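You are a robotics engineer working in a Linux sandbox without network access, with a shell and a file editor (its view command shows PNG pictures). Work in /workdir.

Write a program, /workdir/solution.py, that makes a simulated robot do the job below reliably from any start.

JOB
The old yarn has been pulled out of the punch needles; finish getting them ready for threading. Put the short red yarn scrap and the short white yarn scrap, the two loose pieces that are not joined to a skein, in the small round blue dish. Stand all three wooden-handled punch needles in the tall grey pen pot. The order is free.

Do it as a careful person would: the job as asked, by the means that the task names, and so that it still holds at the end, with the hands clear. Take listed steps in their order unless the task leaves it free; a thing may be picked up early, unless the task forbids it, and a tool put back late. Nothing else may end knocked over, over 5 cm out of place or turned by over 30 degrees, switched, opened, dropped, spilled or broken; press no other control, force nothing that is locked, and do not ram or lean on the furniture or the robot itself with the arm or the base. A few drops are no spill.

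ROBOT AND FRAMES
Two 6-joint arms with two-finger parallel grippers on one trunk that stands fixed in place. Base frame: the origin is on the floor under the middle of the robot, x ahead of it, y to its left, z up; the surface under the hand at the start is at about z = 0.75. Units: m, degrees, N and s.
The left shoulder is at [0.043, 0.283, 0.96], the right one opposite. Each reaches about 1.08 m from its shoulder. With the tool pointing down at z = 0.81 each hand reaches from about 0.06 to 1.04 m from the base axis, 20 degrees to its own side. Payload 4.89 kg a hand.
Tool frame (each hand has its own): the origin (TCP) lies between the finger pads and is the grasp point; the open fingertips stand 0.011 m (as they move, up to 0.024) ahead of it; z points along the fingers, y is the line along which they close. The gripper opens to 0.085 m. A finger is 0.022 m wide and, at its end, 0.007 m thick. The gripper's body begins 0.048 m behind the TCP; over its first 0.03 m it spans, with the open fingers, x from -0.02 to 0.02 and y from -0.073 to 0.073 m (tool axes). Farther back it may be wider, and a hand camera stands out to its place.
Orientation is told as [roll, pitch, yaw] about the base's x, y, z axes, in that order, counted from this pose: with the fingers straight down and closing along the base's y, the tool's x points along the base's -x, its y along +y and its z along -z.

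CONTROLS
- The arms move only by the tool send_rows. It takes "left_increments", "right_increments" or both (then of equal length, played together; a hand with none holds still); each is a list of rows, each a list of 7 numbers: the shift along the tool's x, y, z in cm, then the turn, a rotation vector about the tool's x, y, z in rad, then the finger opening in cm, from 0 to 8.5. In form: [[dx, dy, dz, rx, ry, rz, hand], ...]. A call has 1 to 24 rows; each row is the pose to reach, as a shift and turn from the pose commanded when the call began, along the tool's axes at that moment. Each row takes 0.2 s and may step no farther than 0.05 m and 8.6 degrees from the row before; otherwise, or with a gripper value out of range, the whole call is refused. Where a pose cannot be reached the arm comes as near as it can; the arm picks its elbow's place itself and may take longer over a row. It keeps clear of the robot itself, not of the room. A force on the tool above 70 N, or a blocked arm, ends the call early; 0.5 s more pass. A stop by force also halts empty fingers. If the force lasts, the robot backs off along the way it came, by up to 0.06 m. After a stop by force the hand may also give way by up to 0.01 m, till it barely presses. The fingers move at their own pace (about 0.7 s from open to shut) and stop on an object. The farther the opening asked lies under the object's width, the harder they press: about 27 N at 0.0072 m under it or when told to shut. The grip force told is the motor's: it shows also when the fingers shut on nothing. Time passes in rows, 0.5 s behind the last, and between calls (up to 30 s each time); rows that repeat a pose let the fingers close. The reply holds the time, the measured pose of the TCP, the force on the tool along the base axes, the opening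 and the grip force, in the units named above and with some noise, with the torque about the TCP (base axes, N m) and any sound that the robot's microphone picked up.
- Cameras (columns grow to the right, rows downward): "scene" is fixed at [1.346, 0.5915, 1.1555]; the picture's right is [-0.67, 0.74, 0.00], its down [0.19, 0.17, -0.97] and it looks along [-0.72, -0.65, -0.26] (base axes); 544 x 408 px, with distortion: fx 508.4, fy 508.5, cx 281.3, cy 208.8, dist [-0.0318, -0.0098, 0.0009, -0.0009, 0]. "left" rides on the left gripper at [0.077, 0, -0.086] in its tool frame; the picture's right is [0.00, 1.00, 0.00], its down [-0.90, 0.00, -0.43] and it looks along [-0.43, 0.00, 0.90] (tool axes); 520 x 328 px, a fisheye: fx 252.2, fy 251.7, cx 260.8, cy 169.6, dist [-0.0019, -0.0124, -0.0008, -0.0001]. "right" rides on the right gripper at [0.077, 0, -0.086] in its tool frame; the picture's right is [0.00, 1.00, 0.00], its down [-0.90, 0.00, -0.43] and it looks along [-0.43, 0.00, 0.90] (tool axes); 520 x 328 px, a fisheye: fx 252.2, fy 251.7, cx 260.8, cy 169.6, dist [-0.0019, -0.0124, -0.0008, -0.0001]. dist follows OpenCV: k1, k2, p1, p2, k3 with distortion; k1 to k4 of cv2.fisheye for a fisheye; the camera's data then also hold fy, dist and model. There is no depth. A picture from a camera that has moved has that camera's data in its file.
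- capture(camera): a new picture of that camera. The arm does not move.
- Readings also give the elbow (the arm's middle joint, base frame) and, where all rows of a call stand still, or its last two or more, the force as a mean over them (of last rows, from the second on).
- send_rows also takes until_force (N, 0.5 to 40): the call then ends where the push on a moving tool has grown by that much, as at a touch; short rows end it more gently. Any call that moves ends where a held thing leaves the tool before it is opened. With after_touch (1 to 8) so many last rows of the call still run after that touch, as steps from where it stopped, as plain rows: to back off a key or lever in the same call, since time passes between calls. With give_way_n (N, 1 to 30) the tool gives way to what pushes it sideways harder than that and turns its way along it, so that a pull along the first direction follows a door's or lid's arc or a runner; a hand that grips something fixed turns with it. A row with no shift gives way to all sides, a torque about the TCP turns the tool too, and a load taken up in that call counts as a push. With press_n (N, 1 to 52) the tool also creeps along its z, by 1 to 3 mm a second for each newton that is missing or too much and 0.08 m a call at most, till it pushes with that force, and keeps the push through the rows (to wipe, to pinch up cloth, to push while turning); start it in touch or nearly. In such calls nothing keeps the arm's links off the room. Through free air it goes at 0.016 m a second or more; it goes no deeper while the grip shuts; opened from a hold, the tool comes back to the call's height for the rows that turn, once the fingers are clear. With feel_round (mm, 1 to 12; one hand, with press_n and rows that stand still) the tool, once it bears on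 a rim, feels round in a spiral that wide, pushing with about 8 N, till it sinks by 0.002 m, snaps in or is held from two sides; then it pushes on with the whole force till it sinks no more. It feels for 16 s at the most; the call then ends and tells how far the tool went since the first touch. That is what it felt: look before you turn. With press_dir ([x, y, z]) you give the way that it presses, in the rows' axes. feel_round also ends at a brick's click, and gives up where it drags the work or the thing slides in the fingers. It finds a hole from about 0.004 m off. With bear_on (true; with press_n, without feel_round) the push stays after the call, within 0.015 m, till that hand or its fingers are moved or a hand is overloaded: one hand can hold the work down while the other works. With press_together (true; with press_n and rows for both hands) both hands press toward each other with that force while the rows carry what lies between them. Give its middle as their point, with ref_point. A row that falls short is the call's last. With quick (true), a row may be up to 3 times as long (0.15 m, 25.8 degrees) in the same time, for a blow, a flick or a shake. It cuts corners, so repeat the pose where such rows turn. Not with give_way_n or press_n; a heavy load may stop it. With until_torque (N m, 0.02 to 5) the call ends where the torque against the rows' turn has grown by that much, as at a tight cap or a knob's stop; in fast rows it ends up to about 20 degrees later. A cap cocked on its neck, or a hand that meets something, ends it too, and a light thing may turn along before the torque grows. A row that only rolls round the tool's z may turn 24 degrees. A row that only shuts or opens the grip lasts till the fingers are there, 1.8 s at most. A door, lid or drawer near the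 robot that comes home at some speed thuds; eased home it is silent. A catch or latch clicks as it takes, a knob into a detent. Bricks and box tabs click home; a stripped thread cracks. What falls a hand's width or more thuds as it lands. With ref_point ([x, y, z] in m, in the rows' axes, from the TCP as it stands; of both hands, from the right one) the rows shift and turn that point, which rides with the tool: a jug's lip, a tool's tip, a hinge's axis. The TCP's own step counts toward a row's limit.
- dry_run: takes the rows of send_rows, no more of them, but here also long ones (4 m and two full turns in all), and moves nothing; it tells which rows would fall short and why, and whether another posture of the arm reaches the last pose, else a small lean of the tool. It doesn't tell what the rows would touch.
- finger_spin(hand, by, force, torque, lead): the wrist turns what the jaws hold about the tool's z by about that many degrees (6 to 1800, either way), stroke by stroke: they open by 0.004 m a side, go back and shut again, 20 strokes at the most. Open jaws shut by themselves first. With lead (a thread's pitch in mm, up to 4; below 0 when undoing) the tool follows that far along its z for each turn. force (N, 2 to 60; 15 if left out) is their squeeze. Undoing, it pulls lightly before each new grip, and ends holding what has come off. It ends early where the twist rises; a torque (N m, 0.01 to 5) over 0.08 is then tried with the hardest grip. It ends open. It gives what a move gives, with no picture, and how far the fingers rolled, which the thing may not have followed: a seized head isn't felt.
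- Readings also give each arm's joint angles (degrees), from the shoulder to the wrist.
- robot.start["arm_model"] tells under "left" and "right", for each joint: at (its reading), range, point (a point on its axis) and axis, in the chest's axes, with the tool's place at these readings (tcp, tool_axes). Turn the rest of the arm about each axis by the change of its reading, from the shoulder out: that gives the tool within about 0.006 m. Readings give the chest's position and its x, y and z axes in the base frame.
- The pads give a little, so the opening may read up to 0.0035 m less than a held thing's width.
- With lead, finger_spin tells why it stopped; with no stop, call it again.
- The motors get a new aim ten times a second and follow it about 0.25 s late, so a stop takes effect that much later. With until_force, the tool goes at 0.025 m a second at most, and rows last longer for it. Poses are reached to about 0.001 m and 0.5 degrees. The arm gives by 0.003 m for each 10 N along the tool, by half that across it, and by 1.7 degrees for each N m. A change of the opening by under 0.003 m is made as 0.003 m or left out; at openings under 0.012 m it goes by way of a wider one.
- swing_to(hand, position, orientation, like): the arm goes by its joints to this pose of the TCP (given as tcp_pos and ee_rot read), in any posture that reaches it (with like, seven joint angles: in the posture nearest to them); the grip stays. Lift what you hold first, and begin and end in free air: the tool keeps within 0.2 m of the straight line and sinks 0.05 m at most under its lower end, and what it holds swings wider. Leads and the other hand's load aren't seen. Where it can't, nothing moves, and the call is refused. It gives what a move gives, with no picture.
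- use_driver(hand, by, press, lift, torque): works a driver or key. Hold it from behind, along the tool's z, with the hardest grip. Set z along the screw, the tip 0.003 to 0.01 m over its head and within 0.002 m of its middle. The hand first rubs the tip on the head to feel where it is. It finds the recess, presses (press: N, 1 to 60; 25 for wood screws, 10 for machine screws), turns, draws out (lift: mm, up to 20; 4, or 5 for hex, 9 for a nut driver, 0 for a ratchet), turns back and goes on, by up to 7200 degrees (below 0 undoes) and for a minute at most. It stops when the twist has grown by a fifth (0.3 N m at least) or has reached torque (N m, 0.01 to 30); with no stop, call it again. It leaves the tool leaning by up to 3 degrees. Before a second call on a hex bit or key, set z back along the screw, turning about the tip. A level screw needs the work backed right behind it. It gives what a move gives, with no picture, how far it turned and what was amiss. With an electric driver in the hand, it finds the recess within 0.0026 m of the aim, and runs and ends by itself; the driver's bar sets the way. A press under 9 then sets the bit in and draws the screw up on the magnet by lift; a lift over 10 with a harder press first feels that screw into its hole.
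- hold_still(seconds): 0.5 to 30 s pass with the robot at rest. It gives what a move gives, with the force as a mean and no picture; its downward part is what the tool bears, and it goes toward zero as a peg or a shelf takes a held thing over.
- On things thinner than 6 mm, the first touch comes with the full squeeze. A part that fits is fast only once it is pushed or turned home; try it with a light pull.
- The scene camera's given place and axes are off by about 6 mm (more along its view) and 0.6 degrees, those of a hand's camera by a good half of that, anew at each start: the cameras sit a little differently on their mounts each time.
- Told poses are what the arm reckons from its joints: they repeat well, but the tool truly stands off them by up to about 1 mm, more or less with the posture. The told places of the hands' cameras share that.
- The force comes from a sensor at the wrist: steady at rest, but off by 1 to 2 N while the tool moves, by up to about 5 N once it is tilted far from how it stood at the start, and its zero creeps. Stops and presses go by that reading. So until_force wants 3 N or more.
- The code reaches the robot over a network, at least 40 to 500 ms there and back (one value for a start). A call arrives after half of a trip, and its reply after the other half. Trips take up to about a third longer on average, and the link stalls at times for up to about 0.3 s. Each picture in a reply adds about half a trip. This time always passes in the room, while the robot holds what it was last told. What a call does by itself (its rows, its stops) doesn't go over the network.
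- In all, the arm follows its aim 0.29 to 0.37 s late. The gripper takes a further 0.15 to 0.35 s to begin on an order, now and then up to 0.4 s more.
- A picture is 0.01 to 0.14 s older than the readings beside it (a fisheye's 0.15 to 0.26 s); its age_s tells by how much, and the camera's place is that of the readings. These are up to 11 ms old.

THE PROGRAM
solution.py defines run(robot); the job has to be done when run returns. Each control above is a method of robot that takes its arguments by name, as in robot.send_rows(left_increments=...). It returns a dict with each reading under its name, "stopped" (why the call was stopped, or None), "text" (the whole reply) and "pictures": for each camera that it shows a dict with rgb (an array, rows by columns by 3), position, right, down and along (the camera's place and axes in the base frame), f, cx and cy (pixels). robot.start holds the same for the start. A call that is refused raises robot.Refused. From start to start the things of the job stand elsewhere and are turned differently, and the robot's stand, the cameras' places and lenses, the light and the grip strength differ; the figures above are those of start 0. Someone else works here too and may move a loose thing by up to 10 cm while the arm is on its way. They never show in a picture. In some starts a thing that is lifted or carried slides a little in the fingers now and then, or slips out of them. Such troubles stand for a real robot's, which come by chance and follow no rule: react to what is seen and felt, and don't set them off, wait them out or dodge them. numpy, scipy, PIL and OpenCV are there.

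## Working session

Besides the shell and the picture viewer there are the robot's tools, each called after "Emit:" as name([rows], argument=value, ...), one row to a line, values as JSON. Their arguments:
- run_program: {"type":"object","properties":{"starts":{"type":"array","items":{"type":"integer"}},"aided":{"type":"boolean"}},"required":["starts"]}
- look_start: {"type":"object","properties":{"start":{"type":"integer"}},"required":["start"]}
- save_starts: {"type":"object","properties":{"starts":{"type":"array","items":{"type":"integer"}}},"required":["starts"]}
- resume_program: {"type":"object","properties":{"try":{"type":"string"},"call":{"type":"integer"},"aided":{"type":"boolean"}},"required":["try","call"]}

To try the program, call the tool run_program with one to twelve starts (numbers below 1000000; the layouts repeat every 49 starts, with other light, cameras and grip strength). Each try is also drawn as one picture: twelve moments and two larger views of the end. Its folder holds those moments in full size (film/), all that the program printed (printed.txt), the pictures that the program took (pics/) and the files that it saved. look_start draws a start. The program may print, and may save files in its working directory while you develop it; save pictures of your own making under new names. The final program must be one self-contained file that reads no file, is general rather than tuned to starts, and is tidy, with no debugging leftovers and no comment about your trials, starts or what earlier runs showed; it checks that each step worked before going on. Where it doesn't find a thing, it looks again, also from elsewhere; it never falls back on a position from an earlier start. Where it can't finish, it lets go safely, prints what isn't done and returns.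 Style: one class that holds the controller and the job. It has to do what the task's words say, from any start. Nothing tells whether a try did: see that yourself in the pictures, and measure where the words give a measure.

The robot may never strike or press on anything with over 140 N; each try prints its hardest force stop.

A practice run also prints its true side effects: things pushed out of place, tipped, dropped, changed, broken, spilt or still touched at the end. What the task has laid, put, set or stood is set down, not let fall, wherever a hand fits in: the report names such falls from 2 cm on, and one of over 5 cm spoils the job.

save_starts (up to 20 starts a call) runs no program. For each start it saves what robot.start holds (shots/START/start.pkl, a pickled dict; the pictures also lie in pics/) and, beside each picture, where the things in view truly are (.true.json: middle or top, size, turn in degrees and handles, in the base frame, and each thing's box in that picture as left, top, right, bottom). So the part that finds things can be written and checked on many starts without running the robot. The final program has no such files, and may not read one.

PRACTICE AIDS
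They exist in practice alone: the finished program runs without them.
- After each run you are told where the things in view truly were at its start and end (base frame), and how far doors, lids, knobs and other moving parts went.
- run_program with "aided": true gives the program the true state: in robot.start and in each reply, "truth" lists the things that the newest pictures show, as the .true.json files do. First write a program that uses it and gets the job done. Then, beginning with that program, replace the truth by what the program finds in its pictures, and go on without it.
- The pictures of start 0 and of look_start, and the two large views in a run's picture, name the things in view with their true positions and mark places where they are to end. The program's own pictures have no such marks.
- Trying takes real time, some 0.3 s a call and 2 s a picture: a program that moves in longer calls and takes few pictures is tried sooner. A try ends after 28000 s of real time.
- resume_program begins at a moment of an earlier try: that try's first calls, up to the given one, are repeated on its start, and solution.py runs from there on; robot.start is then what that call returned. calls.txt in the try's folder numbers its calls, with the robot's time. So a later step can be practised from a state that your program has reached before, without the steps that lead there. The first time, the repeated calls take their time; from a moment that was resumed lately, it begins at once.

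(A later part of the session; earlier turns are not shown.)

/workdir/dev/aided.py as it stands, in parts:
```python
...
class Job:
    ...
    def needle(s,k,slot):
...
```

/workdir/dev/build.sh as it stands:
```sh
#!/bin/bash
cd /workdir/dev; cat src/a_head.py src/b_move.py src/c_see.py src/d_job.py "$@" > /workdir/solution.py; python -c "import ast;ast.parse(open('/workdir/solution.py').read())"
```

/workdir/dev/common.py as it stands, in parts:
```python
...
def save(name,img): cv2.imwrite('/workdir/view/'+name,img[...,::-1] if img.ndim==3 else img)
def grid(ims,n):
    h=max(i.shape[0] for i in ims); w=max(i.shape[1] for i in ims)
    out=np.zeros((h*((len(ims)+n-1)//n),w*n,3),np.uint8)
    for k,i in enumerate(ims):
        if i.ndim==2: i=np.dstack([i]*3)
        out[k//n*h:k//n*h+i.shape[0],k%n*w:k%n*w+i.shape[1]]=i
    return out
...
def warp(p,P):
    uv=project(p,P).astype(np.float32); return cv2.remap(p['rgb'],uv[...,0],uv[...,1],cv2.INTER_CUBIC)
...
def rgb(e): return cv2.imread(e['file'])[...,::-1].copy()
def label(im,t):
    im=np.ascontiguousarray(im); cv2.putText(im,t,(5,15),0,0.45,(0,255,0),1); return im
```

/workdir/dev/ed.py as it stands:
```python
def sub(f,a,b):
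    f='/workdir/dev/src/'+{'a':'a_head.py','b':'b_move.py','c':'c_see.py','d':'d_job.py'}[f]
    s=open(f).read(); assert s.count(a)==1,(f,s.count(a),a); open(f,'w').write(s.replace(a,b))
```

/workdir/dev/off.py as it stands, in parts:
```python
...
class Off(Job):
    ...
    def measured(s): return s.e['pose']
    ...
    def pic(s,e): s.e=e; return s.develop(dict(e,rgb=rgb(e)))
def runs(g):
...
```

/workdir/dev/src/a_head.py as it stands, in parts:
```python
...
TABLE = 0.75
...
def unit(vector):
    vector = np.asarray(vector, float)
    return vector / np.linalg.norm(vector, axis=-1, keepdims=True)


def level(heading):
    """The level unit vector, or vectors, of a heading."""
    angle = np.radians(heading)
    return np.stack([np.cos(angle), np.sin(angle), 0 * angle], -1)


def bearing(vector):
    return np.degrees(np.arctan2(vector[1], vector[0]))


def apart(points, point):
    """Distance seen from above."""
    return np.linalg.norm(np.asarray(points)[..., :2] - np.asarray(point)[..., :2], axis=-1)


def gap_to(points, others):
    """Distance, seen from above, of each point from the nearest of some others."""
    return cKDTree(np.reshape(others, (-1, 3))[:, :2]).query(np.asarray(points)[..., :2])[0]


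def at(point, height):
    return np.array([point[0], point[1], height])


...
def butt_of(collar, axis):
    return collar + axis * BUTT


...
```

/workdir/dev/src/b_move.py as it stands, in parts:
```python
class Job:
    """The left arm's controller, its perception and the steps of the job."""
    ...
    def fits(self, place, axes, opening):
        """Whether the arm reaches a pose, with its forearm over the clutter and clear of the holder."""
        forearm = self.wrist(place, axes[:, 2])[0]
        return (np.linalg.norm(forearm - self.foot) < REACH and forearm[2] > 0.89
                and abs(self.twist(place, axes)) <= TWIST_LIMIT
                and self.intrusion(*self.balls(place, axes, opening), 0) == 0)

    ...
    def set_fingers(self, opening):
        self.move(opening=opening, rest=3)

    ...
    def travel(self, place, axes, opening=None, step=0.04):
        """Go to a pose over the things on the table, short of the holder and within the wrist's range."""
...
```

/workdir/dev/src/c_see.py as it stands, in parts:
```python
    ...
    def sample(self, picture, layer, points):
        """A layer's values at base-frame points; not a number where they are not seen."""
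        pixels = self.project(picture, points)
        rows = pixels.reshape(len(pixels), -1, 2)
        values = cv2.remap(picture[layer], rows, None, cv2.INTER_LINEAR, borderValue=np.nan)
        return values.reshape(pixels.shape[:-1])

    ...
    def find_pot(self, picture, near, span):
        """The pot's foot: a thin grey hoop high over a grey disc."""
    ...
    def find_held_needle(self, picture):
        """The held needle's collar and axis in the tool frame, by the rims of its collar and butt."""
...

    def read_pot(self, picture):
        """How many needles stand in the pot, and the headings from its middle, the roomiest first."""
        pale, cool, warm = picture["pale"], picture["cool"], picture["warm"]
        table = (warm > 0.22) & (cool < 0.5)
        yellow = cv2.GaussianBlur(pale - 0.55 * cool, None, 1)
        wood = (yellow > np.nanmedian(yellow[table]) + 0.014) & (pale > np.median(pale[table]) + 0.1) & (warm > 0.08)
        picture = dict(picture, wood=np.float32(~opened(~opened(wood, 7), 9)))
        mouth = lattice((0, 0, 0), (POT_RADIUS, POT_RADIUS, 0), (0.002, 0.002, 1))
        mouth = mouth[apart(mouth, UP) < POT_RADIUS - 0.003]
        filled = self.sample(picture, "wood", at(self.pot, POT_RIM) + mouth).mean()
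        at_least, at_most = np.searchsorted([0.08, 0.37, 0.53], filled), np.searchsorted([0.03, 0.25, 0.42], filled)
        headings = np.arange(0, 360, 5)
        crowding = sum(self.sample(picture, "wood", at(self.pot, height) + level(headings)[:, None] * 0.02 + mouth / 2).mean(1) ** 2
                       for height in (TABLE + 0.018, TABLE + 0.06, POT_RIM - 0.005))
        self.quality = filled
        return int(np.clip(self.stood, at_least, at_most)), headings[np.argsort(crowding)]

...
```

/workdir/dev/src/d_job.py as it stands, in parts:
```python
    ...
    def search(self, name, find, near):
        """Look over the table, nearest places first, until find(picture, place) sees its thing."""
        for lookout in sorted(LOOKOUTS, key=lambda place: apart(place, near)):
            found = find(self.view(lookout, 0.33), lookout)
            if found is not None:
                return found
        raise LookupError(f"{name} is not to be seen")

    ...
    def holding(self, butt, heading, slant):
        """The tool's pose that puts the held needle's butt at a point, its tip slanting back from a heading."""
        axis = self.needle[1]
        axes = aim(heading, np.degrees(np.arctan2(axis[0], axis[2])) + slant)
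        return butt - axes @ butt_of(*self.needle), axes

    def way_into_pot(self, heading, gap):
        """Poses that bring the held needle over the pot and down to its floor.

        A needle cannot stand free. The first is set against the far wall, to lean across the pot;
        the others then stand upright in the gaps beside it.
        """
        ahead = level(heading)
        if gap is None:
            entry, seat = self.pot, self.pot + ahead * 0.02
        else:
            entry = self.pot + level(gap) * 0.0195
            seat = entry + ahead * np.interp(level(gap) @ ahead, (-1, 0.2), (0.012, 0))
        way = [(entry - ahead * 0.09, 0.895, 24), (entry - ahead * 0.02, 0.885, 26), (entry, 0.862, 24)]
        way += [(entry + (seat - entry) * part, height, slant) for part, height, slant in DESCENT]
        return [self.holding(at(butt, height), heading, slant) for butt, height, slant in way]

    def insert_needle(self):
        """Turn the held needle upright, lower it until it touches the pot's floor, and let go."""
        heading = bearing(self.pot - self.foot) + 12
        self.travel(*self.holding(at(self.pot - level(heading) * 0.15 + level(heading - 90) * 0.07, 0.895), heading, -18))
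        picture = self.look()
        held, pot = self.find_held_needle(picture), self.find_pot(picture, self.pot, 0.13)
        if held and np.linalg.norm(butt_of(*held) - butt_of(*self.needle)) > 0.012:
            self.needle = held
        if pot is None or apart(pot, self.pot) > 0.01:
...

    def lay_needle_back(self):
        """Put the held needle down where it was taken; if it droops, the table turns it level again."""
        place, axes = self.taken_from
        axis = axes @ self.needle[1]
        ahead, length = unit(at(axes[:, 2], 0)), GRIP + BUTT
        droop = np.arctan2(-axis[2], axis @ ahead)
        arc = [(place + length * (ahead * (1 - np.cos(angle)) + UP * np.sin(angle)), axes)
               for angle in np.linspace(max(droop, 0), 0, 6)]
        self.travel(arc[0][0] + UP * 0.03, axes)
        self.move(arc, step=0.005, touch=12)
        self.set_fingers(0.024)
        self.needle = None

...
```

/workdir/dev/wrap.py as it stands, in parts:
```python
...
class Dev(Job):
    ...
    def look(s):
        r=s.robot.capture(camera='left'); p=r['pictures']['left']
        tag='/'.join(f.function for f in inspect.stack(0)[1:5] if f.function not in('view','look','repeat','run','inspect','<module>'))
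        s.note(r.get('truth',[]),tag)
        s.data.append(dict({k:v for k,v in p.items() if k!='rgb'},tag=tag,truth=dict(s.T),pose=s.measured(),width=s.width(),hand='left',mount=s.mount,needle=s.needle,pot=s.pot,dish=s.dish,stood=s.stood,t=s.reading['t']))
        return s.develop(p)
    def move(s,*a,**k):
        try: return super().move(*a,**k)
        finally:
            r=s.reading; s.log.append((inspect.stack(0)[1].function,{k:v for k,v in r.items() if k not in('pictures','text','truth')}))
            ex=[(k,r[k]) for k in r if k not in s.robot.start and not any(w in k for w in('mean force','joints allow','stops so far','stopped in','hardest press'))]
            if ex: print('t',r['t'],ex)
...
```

```bash
cd /workdir/dev; python - <<'E'
from ed import *
s=open('src/d_job.py').read()
a=s.index('    def insert_needle'); b=s.index('    def lay_needle_back')
s=s[:a]+'''    def check_hold(self, picture, tolerance, heading, gap):
        """The way into the pot for the needle as it is seen to sit in the fingers."""
        held = self.find_held_needle(picture)
        if held and np.linalg.norm(butt_of(*held) - butt_of(*self.needle)) > tolerance:
            self.needle = held
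        way = self.way_into_pot(heading, gap)
        if held is None or not all(self.fits(*pose, 0.016) for pose in way[:-1]):
            self.lay_needle_back()
            raise RuntimeError("the needle cannot be stood in the pot as it is held")
        return way

    def insert_needle(self):
        """Turn the held needle upright, lower it until it touches the pot's floor, and let go."""
        heading = bearing(self.pot - self.foot) + 12
        gaps = [gap for gap in self.gaps if all(level(gap) @ level(other) < 0.9 for other in self.blocked_gaps)]
        gap = (gaps or self.gaps)[0]
        self.travel(*self.holding(at(self.pot - level(heading) * 0.15 + level(heading - 90) * 0.07, 0.895), heading, -18))
        picture = self.look()
        way = self.check_hold(picture, 0.02, heading, gap)
        pot = self.find_pot(picture, self.pot, 0.13)
        if pot is None or apart(pot, self.pot) > 0.01:
            self.pot = self.pot if pot is None else pot
            raise RuntimeError("the pen pot no longer stands where it was seen")
        self.move(way[:2], step=0.02, rest=2)
        way = self.check_hold(self.look(), 0.006, heading, gap)
        if self.move(way[1:-1], step=0.005, swing=3, touch=3.5):
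            self.move(way[-1:], step=0.002, touch=3.5)
        place, axes = self.pose
        if (place + axes @ butt_of(*self.needle))[2] > TABLE + 0.035 or not self.behind_rim(self.look()):
            self.blocked_gaps.append(gap)
            self.move([pose for pose in way[::-1] if pose[0][2] > place[2]], step=0.01)
            raise RuntimeError("the needle did not get into the pot")
        self.set_fingers(0.016)
        self.needle, self.stood = None, self.stood + 1
        back = place - axes[:, 2] * 0.03
        self.move([(back, axes), (back - level(heading) * 0.05, axes)], step=0.012)

'''+s[b:]
open('src/d_job.py','w').write(s)
sub('d','''        if gap is None:
            entry, seat = self.pot, self.pot + ahead * 0.02
        else:
            entry = self.pot + level(gap) * 0.0195
            seat = entry + ahead * np.interp(level(gap) @ ahead, (-1, 0.2), (0.012, 0))
''','''        entry, seat = self.pot, self.pot + ahead * 0.02
        if self.stood:
            entry = self.pot + level(gap) * 0.0195
            seat = entry + ahead * np.interp(level(gap) @ ahead, (-1, 0.2), (0.012, 0))
''')
sub('c','''    def read_pot(''','''    def behind_rim(self, picture):
        """Whether the pot's grey rim is seen to cross in front of the held needle's handle."""
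        place, axes = self.measured()
        spine = place + np.linspace(self.needle[0], butt_of(*self.needle), 44)[:-8] @ axes.T
        return (self.sample(picture, "warm", spine) < 0.09).sum() >= 2

    def read_pot(''')
E
cat >> wrap.py <<'E'
def _hold(s,picture,*a):
    old=s.needle
    try: return Job.check_hold(s,picture,*a)
    finally:
        if s.needle is not old: print('t',s.reading['t'],'refit',s.quality)
Dev.check_hold=_hold
E
./build.sh wrap.py; python -c "
from off import *
print(gap_to(np.zeros((2,3)),np.zeros((0,3))))"
```

```text
[inf inf]
```

Emit:
run_program(starts=[99,101,102,103,104,105,106,107,108,109,110,111])

```text
start 99: the program ran to its end; ended at 390 s after 158 calls; force stops 0; side effects: none; picture: runs/010_start99/film.png
truly, at the start (base frame, m): white yarn scrap middle [0.392, -0.051, 0.753]; dish for yarn ends middle [0.616, -0.043, 0.773], turned -155.0 degrees; red yarn scrap middle [0.402, 0.066, 0.753]; punch needle middle [0.801, -0.067, 0.764], turned 171.0 degrees; pen pot middle [0.941, 0.151, 0.799], turned 173.0 degrees; punch needle middle [0.799, -0.036, 0.764], turned 168.0 degrees; punch needle middle [0.792, -0.001, 0.764], turned 170.0 degrees; red yarn middle [0.595, 0.161, 0.753]; yarn skein middle [0.564, 0.35, 0.79], turned 90.0 degrees
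truly, at the end (base frame, m): white yarn scrap middle [0.618, -0.048, 0.768]; dish for yarn ends middle [0.616, -0.043, 0.773], turned -155.0 degrees; red yarn scrap middle [0.615, -0.032, 0.777]; punch needle middle [0.942, 0.131, 0.811], turned -12.0 degrees; pen pot middle [0.942, 0.146, 0.799], turned 171.0 degrees; punch needle middle [0.958, 0.145, 0.816], turned 74.0 degrees; punch needle middle [0.935, 0.152, 0.813], turned 168.0 degrees; yarn skein middle [0.564, 0.35, 0.79], turned 90.0 degrees; red yarn middle [0.595, 0.161, 0.753]; yarn skein middle [0.689, 0.38, 0.79], turned 90.0 degrees
truly, parts that move: phone holder's jaw slides from 0 (shut) to 20 (open) mm: -0 at the start, -0 to -0 on the way, -0 at the end
Giving up: the white scrap is not to be seen
Trying again: the needle did not get into the pot
t 331.3 refit [ 0.4444 -0.2222 -3.3333  0.6905  0.3844]
Trying again: the needle did not get into the pot
t 358.7 refit [ 0.     -0.2222 -4.6667  0.7547  0.3174]
Not done: the white scrap is not in the dish

start 101: the program ran to its end; ended at 288 s after 130 calls; force stops 0; side effects: none; picture: runs/010_start101/film.png
truly, at the start (base frame, m): white yarn scrap middle [0.392, -0.051, 0.753]; dish for yarn ends middle [0.564, -0.043, 0.773], turned 155.0 degrees; red yarn scrap middle [0.402, 0.066, 0.753]; punch needle middle [0.801, -0.067, 0.764], turned 171.0 degrees; pen pot middle [0.96, 0.049, 0.799], turned -171.0 degrees; punch needle middle [0.799, -0.036, 0.764], turned 168.0 degrees; punch needle middle [0.792, -0.001, 0.764], turned 170.0 degrees; yarn skein middle [0.564, 0.35, 0.79], turned 90.0 degrees; red yarn middle [0.595, 0.161, 0.753]; yarn skein middle [0.689, 0.38, 0.79], turned 90.0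 degrees; embroidery frame middle [0.795, -0.38, 0.787], turned 90.0 degrees
truly, at the end (base frame, m): white yarn scrap middle [0.562, -0.039, 0.768]; dish for yarn ends middle [0.564, -0.043, 0.773], turned 155.0 degrees; red yarn scrap middle [0.562, -0.039, 0.763]; punch needle middle [0.97, 0.039, 0.81], turned 2.0 degrees; pen pot middle [0.966, 0.052, 0.799], turned -164.0 degrees; punch needle middle [0.982, 0.056, 0.815], turned 94.0 degrees; punch needle middle [0.958, 0.057, 0.813], turned -178.0 degrees; yarn skein middle [0.564, 0.35, 0.79], turned 90.0 degrees; red yarn middle [0.595, 0.161, 0.753]; yarn skein middle [0.689, 0.38, 0.79], turned 90.0 degrees
truly, parts that move: phone holder's jaw slides from 0 (shut) to 20 (open) mm: -0 at the start, -0 to -0 on the way, -0 at the end
Trying again: the needle did not get into the pot
Done: scraps in the dish, needles in the pen pot.

start 102: the program ran to its end; ended at 262 s after 116 calls; force stops 0; side effects: none; picture: runs/010_start102/film.png
truly, at the start (base frame, m): white yarn scrap middle [0.442, -0.051, 0.753]; dish for yarn ends middle [0.656, 0.017, 0.773], turned 67.0 degrees; red yarn scrap middle [0.452, 0.066, 0.753]; punch needle middle [0.851, -0.067, 0.764], turned 171.0 degrees; pen pot middle [0.887, 0.099, 0.799], turned -30.0 degrees; punch needle middle [0.849, -0.036, 0.764], turned 168.0 degrees; punch needle middle [0.842, -0.001, 0.764], turned 170.0 degrees; yarn skein middle [0.614, 0.35, 0.79], turned 90.0 degrees; red yarn middle [0.645, 0.161, 0.753]
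truly, at the end (base frame, m): white yarn scrap middle [0.654, 0.013, 0.768]; dish for yarn ends middle [0.657, 0.011, 0.773], turned 69.0 degrees; red yarn scrap middle [0.658, 0.018, 0.762]; punch needle middle [0.881, 0.08, 0.819], turned 171.0 degrees; pen pot middle [0.887, 0.099, 0.799], turned -30.0 degrees; punch needle middle [0.885, 0.119, 0.82], turned 171.0 degrees; punch needle middle [0.879, 0.1, 0.813], turned 177.0 degrees; yarn skein middle [0.614, 0.35, 0.79], turned 90.0 degrees; red yarn middle [0.645, 0.161, 0.753]; yarn skein middle [0.739, 0.38, 0.79], turned 90.0 degrees
truly, parts that move: phone holder's jaw slides from 0 (shut) to 20 (open) mm: -0 at the start, -0 to -0 on the way, -0 at the end
Done: scraps in the dish, needles in the pen pot.

start 103: the program ran to its end; ended at 292 s after 116 calls; force stops 0; side effects: none; picture: runs/010_start103/film.png
truly, at the start (base frame, m): white yarn scrap middle [0.442, -0.051, 0.753]; dish for yarn ends middle [0.623, -0.058, 0.773], turned 98.0 degrees; red yarn scrap middle [0.452, 0.066, 0.753]; punch needle middle [0.851, -0.067, 0.764], turned 171.0 degrees; pen pot middle [0.811, 0.151, 0.799], turned 121.0 degrees; punch needle middle [0.849, -0.036, 0.764], turned 168.0 degrees; punch needle middle [0.842, -0.001, 0.764], turned 170.0 degrees; yarn skein middle [0.614, 0.35, 0.79], turned 90.0 degrees; red yarn middle [0.645, 0.161, 0.753]; yarn skein middle [0.739, 0.38, 0.79], turned 90.0 degrees
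truly, at the end (base frame, m): white yarn scrap middle [0.621, -0.06, 0.761]; dish for yarn ends middle [0.623, -0.058, 0.773], turned 98.0 degrees; red yarn scrap middle [0.623, -0.053, 0.764]; punch needle middle [0.799, 0.135, 0.82], turned 163.0 degrees; pen pot middle [0.809, 0.151, 0.799], turned 121.0 degrees; punch needle middle [0.811, 0.172, 0.821], turned 157.0 degrees; punch needle middle [0.802, 0.154, 0.813], turned 167.0 degrees; yarn skein middle [0.614, 0.35, 0.79], turned 90.0 degrees; red yarn middle [0.645, 0.161, 0.753]; yarn skein middle [0.739, 0.38, 0.79], turned 90.0 degrees
truly, parts that move: phone holder's jaw slides from 0 (shut) to 20 (open) mm: -0 at the start, -0 to -0 on the way, -0 at the end
Done: scraps in the dish, needles in the pen pot.

start 104: the program ran to its end; ended at 306 s after 120 calls; force stops 0; side effects: none; picture: runs/010_start104/film.png
truly, at the start (base frame, m): white yarn scrap middle [0.392, -0.101, 0.753]; dish for yarn ends middle [0.545, -0.082, 0.773], turned 1.0 degrees; red yarn scrap middle [0.402, 0.016, 0.753]; punch needle middle [0.801, -0.117, 0.764], turned 171.0 degrees; pen pot middle [0.868, 0.108, 0.799], turned 73.0 degrees; punch needle middle [0.799, -0.086, 0.764], turned 168.0 degrees; punch needle middle [0.792, -0.051, 0.764], turned 170.0 degrees; yarn skein middle [0.564, 0.3, 0.79], turned 90.0 degrees; red yarn middle [0.595, 0.111, 0.753]; yarn skein middle [0.689, 0.33, 0.79], turned 90.0 degrees; embroidery frame middle [0.795, -0.43, 0.787], turned 90.0 degrees; black yarn middle [0.812, 0.196, 0.754]
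truly, at the end (base frame, m): white yarn scrap middle [0.541, -0.083, 0.761]; dish for yarn ends middle [0.545, -0.082, 0.773], turned 1.0 degrees; red yarn scrap middle [0.543, -0.085, 0.763]; punch needle middle [0.869, 0.128, 0.819], turned 166.0 degrees; pen pot middle [0.868, 0.108, 0.799], turned 73.0 degrees; punch needle middle [0.859, 0.09, 0.82], turned 170.0 degrees; punch needle middle [0.86, 0.11, 0.813], turned 165.0 degrees; yarn skein middle [0.564, 0.3, 0.79], turned 90.0 degrees; red yarn middle [0.595, 0.111, 0.753]; yarn skein middle [0.689, 0.33, 0.79], turned 90.0 degrees; embroidery frame middle [0.795, -0.43, 0.787], turned 90.0 degrees
truly, parts that move: phone holder's jaw slides from 0 (shut) to 20 (open) mm: -0 at the start, -0 to -0 on the way, -0 at the end
Done: scraps in the dish, needles in the pen pot.

start 105: the program ran to its end; ended at 300 s after 134 calls; force stops 0; side effects: none; picture: runs/010_start105/film.png
truly, at the start (base frame, m): white yarn scrap middle [0.442, -0.051, 0.753]; dish for yarn ends middle [0.612, -0.048, 0.773], turned 68.0 degrees; red yarn scrap middle [0.452, 0.066, 0.753]; punch needle middle [0.851, -0.067, 0.764], turned 171.0 degrees; pen pot middle [1.018, 0.142, 0.799], turned 88.0 degrees; punch needle middle [0.849, -0.036, 0.764], turned 168.0 degrees; punch needle middle [0.842, -0.001, 0.764], turned 170.0 degrees; yarn skein middle [0.614, 0.35, 0.79], turned 90.0 degrees; red yarn middle [0.645, 0.161, 0.753]; yarn skein middle [0.739, 0.38, 0.79], turned 90.0 degrees
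truly, at the end (base frame, m): white yarn scrap middle [0.61, -0.046, 0.768]; dish for yarn ends middle [0.612, -0.048, 0.773], turned 68.0 degrees; red yarn scrap middle [0.613, -0.043, 0.764]; punch needle middle [1.01, 0.16, 0.819], turned 178.0 degrees; pen pot middle [1.016, 0.141, 0.799], turned 89.0 degrees; punch needle middle [1.012, 0.122, 0.82], turned 179.0 degrees; punch needle middle [1.008, 0.141, 0.812], turned 178.0 degrees; yarn skein middle [0.614, 0.35, 0.79], turned 90.0 degrees; red yarn middle [0.645, 0.161, 0.753]; yarn skein middle [0.739, 0.38, 0.79], turned 90.0 degrees
truly, parts that move: phone holder's jaw slides from 0 (shut) to 20 (open) mm: -0 at the start, -0 to -0 on the way, -0 at the end
t 151.0 refit [ 0.2222 -0.2222 -9.8889  0.6551  0.2345]
Trying again: the needle cannot be stood in the pot as it is held
Done: scraps in the dish, needles in the pen pot.

start 106: the program ran to its end; ended at 333 s after 125 calls; force stops 0; side effects: none; picture: runs/010_start106/film.png
truly, at the start (base frame, m): white yarn scrap middle [0.392, -0.001, 0.753]; dish for yarn ends middle [0.539, 0.082, 0.773], turned 104.0 degrees; red yarn scrap middle [0.402, 0.116, 0.753]; punch needle middle [0.801, -0.017, 0.764], turned 171.0 degrees; pen pot middle [0.958, 0.103, 0.799], turned 116.0 degrees; punch needle middle [0.799, 0.014, 0.764], turned 168.0 degrees; punch needle middle [0.792, 0.049, 0.764], turned 170.0 degrees; yarn skein middle [0.689, 0.43, 0.79], turned 90.0 degrees; yarn skein middle [0.564, 0.4, 0.79], turned 90.0 degrees; phone holder's jaw middle [0.969, 0.251, 1.034], slid to -0.0 (shut 0.0, open 0.02); black yarn middle [0.812, 0.296, 0.754]; red yarn middle [0.595, 0.211, 0.753]; marker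 pen middle [0.87, 0.365, 0.759], turned 168.0 degrees
truly, at the end (base frame, m): white yarn scrap middle [0.539, 0.085, 0.768]; dish for yarn ends middle [0.539, 0.082, 0.773], turned 104.0 degrees; red yarn scrap middle [0.538, 0.086, 0.762]; punch needle middle [0.975, 0.094, 0.811], turned 4.0 degrees; pen pot middle [0.971, 0.108, 0.799], turned 128.0 degrees; punch needle middle [0.986, 0.112, 0.816], turned 91.0 degrees; punch needle middle [0.963, 0.112, 0.813], turned -176.0 degrees; red yarn middle [0.595, 0.211, 0.753]; yarn skein middle [0.564, 0.4, 0.79], turned 90.0 degrees; yarn skein middle [0.689, 0.43, 0.79], turned 90.0 degrees
truly, parts that move: phone holder's jaw slides from 0 (shut) to 20 (open) mm: -0 at the start, -0 to -0 on the way, -0 at the end
Trying again: the needle did not get into the pot
Done: scraps in the dish, needles in the pen pot.

start 107: the program ran to its end; ended at 293 s after 116 calls; force stops 0; side effects: none; picture: runs/010_start107/film.png
truly, at the start (base frame, m): white yarn scrap middle [0.492, -0.001, 0.753]; dish for yarn ends middle [0.649, -0.009, 0.773], turned 20.0 degrees; red yarn scrap middle [0.502, 0.116, 0.753]; punch needle middle [0.901, -0.017, 0.764], turned 171.0 degrees; pen pot middle [0.961, 0.172, 0.799], turned 125.0 degrees; punch needle middle [0.899, 0.014, 0.764], turned 168.0 degrees; punch needle middle [0.892, 0.049, 0.764], turned 170.0 degrees; red yarn middle [0.695, 0.211, 0.753]; yarn skein middle [0.664, 0.4, 0.79], turned 90.0 degrees
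truly, at the end (base frame, m): white yarn scrap middle [0.648, -0.006, 0.768]; dish for yarn ends middle [0.649, -0.009, 0.773], turned 20.0 degrees; red yarn scrap middle [0.648, -0.005, 0.763]; punch needle middle [0.96, 0.19, 0.819], turned 169.0 degrees; pen pot middle [0.96, 0.171, 0.799], turned 125.0 degrees; punch needle middle [0.955, 0.151, 0.82], turned -180.0 degrees; punch needle middle [0.952, 0.171, 0.813], turned 172.0 degrees; red yarn middle [0.695, 0.211, 0.753]; yarn skein middle [0.664, 0.4, 0.79], turned 90.0 degrees
truly, parts that move: phone holder's jaw slides from 0 (shut) to 20 (open) mm: -0 at the start, -0 to -0 on the way, -0 at the end
Done: scraps in the dish, needles in the pen pot.

start 108: the program ran to its end; ended at 291 s after 116 calls; force stops 0; side effects: none; picture: runs/010_start108/film.png
truly, at the start (base frame, m): white yarn scrap middle [0.392, -0.001, 0.753]; dish for yarn ends middle [0.556, 0.073, 0.773], turned -128.0 degrees; red yarn scrap middle [0.402, 0.116, 0.753]; punch needle middle [0.801, -0.017, 0.764], turned 171.0 degrees; pen pot middle [0.827, 0.16, 0.799], turned -57.0 degrees; punch needle middle [0.799, 0.014, 0.764], turned 168.0 degrees; punch needle middle [0.792, 0.049, 0.764], turned 170.0 degrees; yarn skein middle [0.689, 0.43, 0.79], turned 90.0 degrees; yarn skein middle [0.564, 0.4, 0.79], turned 90.0 degrees; phone holder's jaw middle [0.969, 0.251, 1.034], slid to -0.0 (shut 0.0, open 0.02); black yarn middle [0.812, 0.296, 0.754]; red yarn middle [0.595, 0.211, 0.753]; marker pen middle [0.87, 0.365, 0.759], turned 168.0 degrees; yellow yarn snippet middle [0.961, 0.401, 0.751]; embroidery frame middle [0.795, -0.33, 0.787], turned 90.0 degrees
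truly, at the end (base frame, m): white yarn scrap middle [0.554, 0.074, 0.768]; dish for yarn ends middle [0.557, 0.073, 0.773], turned -128.0 degrees; red yarn scrap middle [0.561, 0.074, 0.762]; punch needle middle [0.825, 0.18, 0.819], turned 175.0 degrees; pen pot middle [0.826, 0.16, 0.799], turned -57.0 degrees; punch needle middle [0.821, 0.141, 0.82], turned -176.0 degrees; punch needle middle [0.819, 0.162, 0.813], turned 174.0 degrees; red yarn middle [0.595, 0.211, 0.753]; yarn skein middle [0.564, 0.4, 0.79], turned 90.0 degrees; yarn skein middle [0.689, 0.43, 0.79], turned 90.0 degrees
truly, parts that move: phone holder's jaw slides from 0 (shut) to 20 (open) mm: -0 at the start, -0 to -0 on the way, -0 at the end
t 257.9 refit [ 2.8889  0.2222 -7.6667  0.7243  0.2107]
Done: scraps in the dish, needles in the pen pot.

start 109: the program ran to its end; ended at 285 s after 116 calls; force stops 0; side effects: none; picture: runs/010_start109/film.png
truly, at the start (base frame, m): white yarn scrap middle [0.492, -0.051, 0.753]; dish for yarn ends middle [0.713, -0.047, 0.773], turned 46.0 degrees; red yarn scrap middle [0.502, 0.066, 0.753]; punch needle middle [0.901, -0.067, 0.764], turned 171.0 degrees; pen pot middle [1.034, 0.083, 0.799], turned 135.0 degrees; punch needle middle [0.899, -0.036, 0.764], turned 168.0 degrees; punch needle middle [0.892, -0.001, 0.764], turned 170.0 degrees; yarn skein middle [0.664, 0.35, 0.79], turned 90.0 degrees; embroidery frame middle [0.895, -0.379, 0.787], turned 90.0 degrees; red yarn middle [0.695, 0.161, 0.753]; yarn skein middle [0.789, 0.38, 0.79], turned 90.0 degrees
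truly, at the end (base frame, m): white yarn scrap middle [0.71, -0.048, 0.762]; dish for yarn ends middle [0.713, -0.047, 0.773], turned 46.0 degrees; red yarn scrap middle [0.713, -0.037, 0.764]; punch needle middle [1.034, 0.103, 0.819], turned 168.0 degrees; pen pot middle [1.033, 0.083, 0.799], turned 135.0 degrees; punch needle middle [1.023, 0.066, 0.821], turned 172.0 degrees; punch needle middle [1.025, 0.085, 0.813], turned 168.0 degrees; yarn skein middle [0.664, 0.35, 0.79], turned 90.0 degrees; red yarn middle [0.695, 0.161, 0.753]
truly, parts that move: phone holder's jaw slides from 0 (shut) to 20 (open) mm: -0 at the start, -0 to -0 on the way, -0 at the end
t 151.3 refit [-0.2222 -0.2222 -4.6667  0.7045  0.2768]
Done: scraps in the dish, needles in the pen pot.

start 110: the program ran to its end; ended at 317 s after 116 calls; force stops 0; side effects: none; picture: runs/010_start110/film.png
truly, at the start (base frame, m): white yarn scrap middle [0.442, -0.051, 0.753]; dish for yarn ends middle [0.701, -0.011, 0.773], turned -92.0 degrees; red yarn scrap middle [0.452, 0.066, 0.753]; punch needle middle [0.851, -0.067, 0.764], turned 171.0 degrees; pen pot middle [0.968, 0.15, 0.799], turned 66.0 degrees; punch needle middle [0.849, -0.036, 0.764], turned 168.0 degrees; punch needle middle [0.842, -0.001, 0.764], turned 170.0 degrees; red yarn middle [0.645, 0.161, 0.753]; yarn skein middle [0.614, 0.35, 0.79], turned 90.0 degrees; yarn skein middle [0.739, 0.38, 0.79], turned 90.0 degrees; embroidery frame middle [0.845, -0.38, 0.787], turned 90.0 degrees
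truly, at the end (base frame, m): white yarn scrap middle [0.697, -0.008, 0.767]; dish for yarn ends middle [0.701, -0.011, 0.773], turned -92.0 degrees; red yarn scrap middle [0.703, -0.006, 0.765]; punch needle middle [0.963, 0.17, 0.819], turned -178.0 degrees; pen pot middle [0.967, 0.151, 0.799], turned 65.0 degrees; punch needle middle [0.965, 0.132, 0.82], turned -177.0 degrees; punch needle middle [0.959, 0.151, 0.813], turned -176.0 degrees; yarn skein middle [0.614, 0.35, 0.79], turned 90.0 degrees; red yarn middle [0.645, 0.161, 0.753]; yarn skein middle [0.739, 0.38, 0.79], turned 90.0 degrees
truly, parts that move: phone holder's jaw slides from 0 (shut) to 20 (open) mm: -0 at the start, -0 to -0 on the way, -0 at the end
Done: scraps in the dish, needles in the pen pot.

start 111: the program ran to its end; ended at 271 s after 120 calls; force stops 0; side effects: none; picture: runs/010_start111/film.png
truly, at the start (base frame, m): white yarn scrap middle [0.442, -0.101, 0.753]; dish for yarn ends middle [0.597, -0.077, 0.773], turned -87.0 degrees; red yarn scrap middle [0.452, 0.016, 0.753]; punch needle middle [0.851, -0.117, 0.764], turned 171.0 degrees; pen pot middle [0.965, 0.059, 0.799], turned -55.0 degrees; punch needle middle [0.849, -0.086, 0.764], turned 168.0 degrees; punch needle middle [0.842, -0.051, 0.764], turned 170.0 degrees; yarn skein middle [0.614, 0.3, 0.79], turned 90.0 degrees; red yarn middle [0.645, 0.111, 0.753]; yarn skein middle [0.739, 0.33, 0.79], turned 90.0 degrees
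truly, at the end (base frame, m): white yarn scrap middle [0.594, -0.075, 0.768]; dish for yarn ends middle [0.597, -0.077, 0.773], turned -87.0 degrees; red yarn scrap middle [0.596, -0.076, 0.764]; punch needle middle [0.97, 0.078, 0.819], turned 160.0 degrees; pen pot middle [0.964, 0.059, 0.799], turned -55.0 degrees; punch needle middle [0.957, 0.042, 0.82], turned 175.0 degrees; punch needle middle [0.957, 0.061, 0.813], turned 160.0 degrees; yarn skein middle [0.614, 0.3, 0.79], turned 90.0 degrees; red yarn middle [0.645, 0.111, 0.753]; yarn skein middle [0.739, 0.33, 0.79], turned 90.0 degrees
truly, parts that move: phone holder's jaw slides from 0 (shut) to 20 (open) mm: -0 at the start, -0 to -0 on the way, -0 at the end
Done: scraps in the dish, needles in the pen pot.
```

```bash
cd /workdir/dev; cat > show.py <<'E'
from off import *
import re
ims=[]
for r,j,es in runs(sys.argv[1]):
    for e in es:
        if re.search(sys.argv[2],e['tag']): ims.append(label(rgb(e),r[4:]+' '+e['file'][-12:-9]+' '+e['tag'][:40]+' '+str(e['t'])))
a,b=(int(x) for x in sys.argv[3:5]) if len(sys.argv)>3 else (0,12)
print(len(ims)); save('a.png',grid(ims[a:b],3))
E
python show.py 010_start99 'inspect_dish|inspect_pot'
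```

```text
8
```

View /workdir/view/a.png

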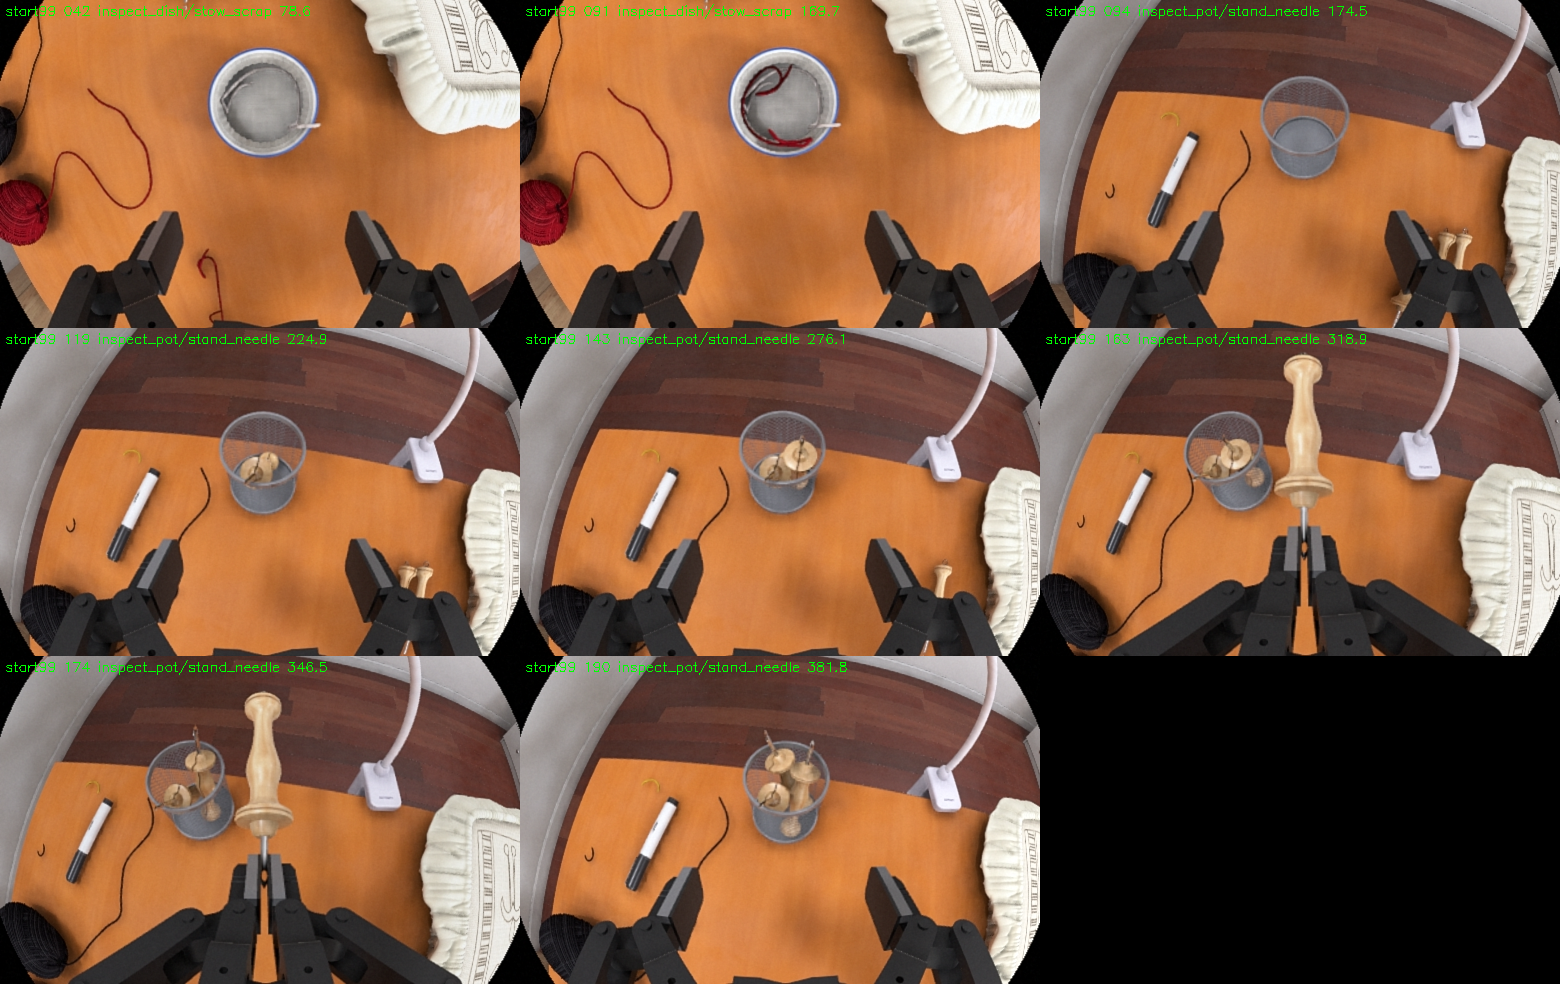

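```bash
cd /workdir/dev; cat > crop.py <<'E'
from off import *
import re
ims=[]
for r,j,es in runs(sys.argv[1]):
    for e in es:
        if re.search(sys.argv[2],e['tag']):
            p=j.pic(e); isd='dish' in sys.argv[2]
            c=e['dish' if isd else 'pot']
            if c is None: continue
            c=at(c,0.78 if isd else 0.81); d=unit(c-p['position']); u=unit(np.cross(p['down'],d)); v=np.cross(d,u)
            g=np.linspace(-.065,.065,190); P=c+g[None,:,None]*u+g[:,None,None]*v
            ims.append(label(warp(p,P),r[9:]+' '+e['file'][-12:-9]))
a,b=(int(x) for x in sys.argv[3:5]) if len(sys.argv)>3 else (0,48)
print(len(ims)); save('a.png',grid(ims[a:b],8))
E
python crop.py '0[01][90]_*' inspect_dish
```

```text
28
```

View /workdir/view/a.png

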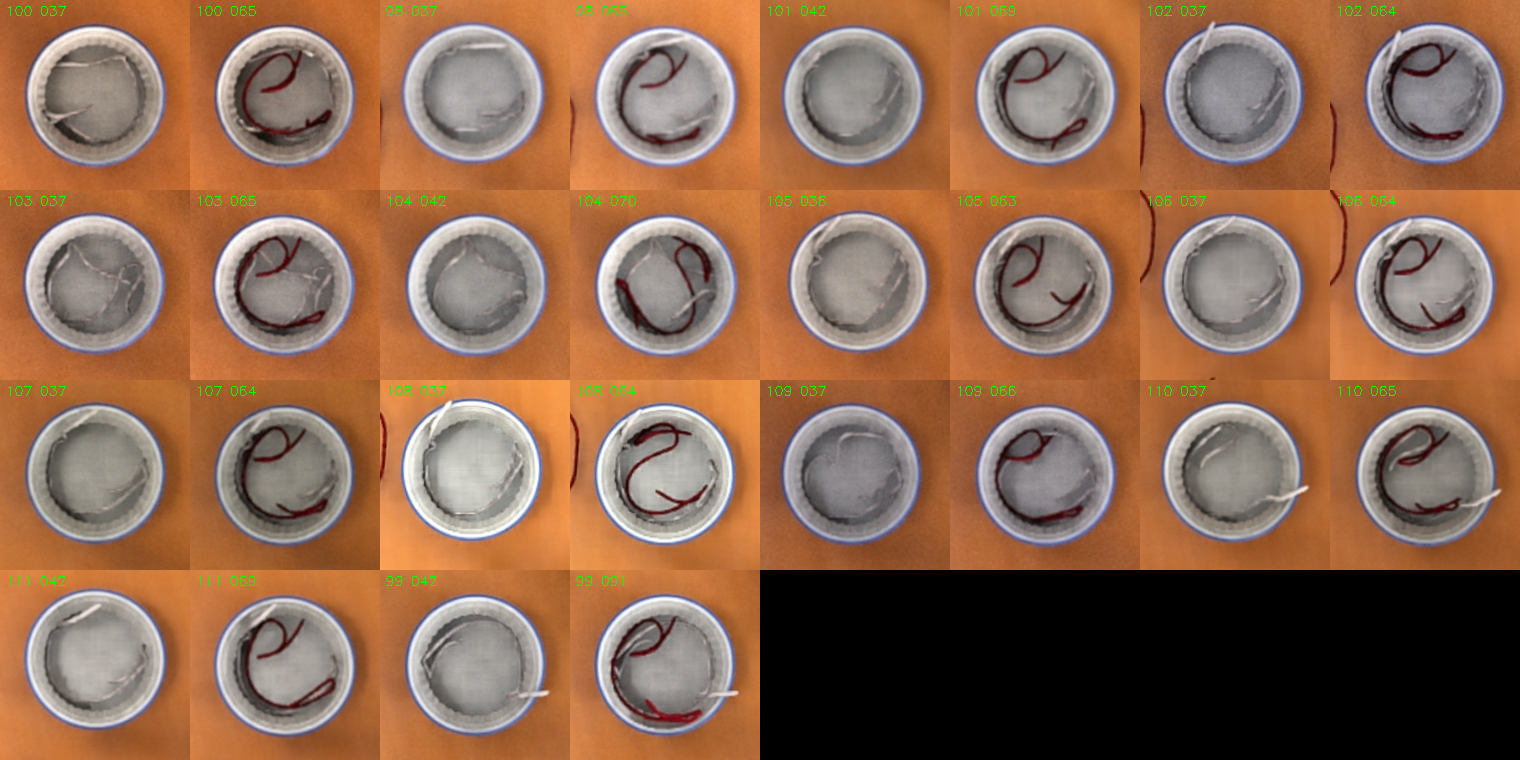

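```bash
cd /workdir/dev; python - <<'E'
from off import *
np.set_printoptions(precision=3)
for r,j,es in runs('00[789]*'):
    T=es[-1]['truth']; d=np.array(T['dish for yarn ends'][0]['centre'])
    print(r,[(np.array(T[c+' yarn scrap'][0]['centre'])-d,T[c+' yarn scrap'][0]['top_z'],T[c+' yarn scrap'][0]['size']) for c in('white','red')])
print(T['white yarn scrap'],es[0]['truth']['white yarn scrap'])
E
python show.py '010_start1[01]0' 'lift_scrap|coil' 0 12; python show.py '010_start10[28]' 'lift_scrap|coil' 0 12
```

```text
6
12Traceback (most recent call last):
  File "<stdin>", line 5, in <module>
KeyError: 'size'
```

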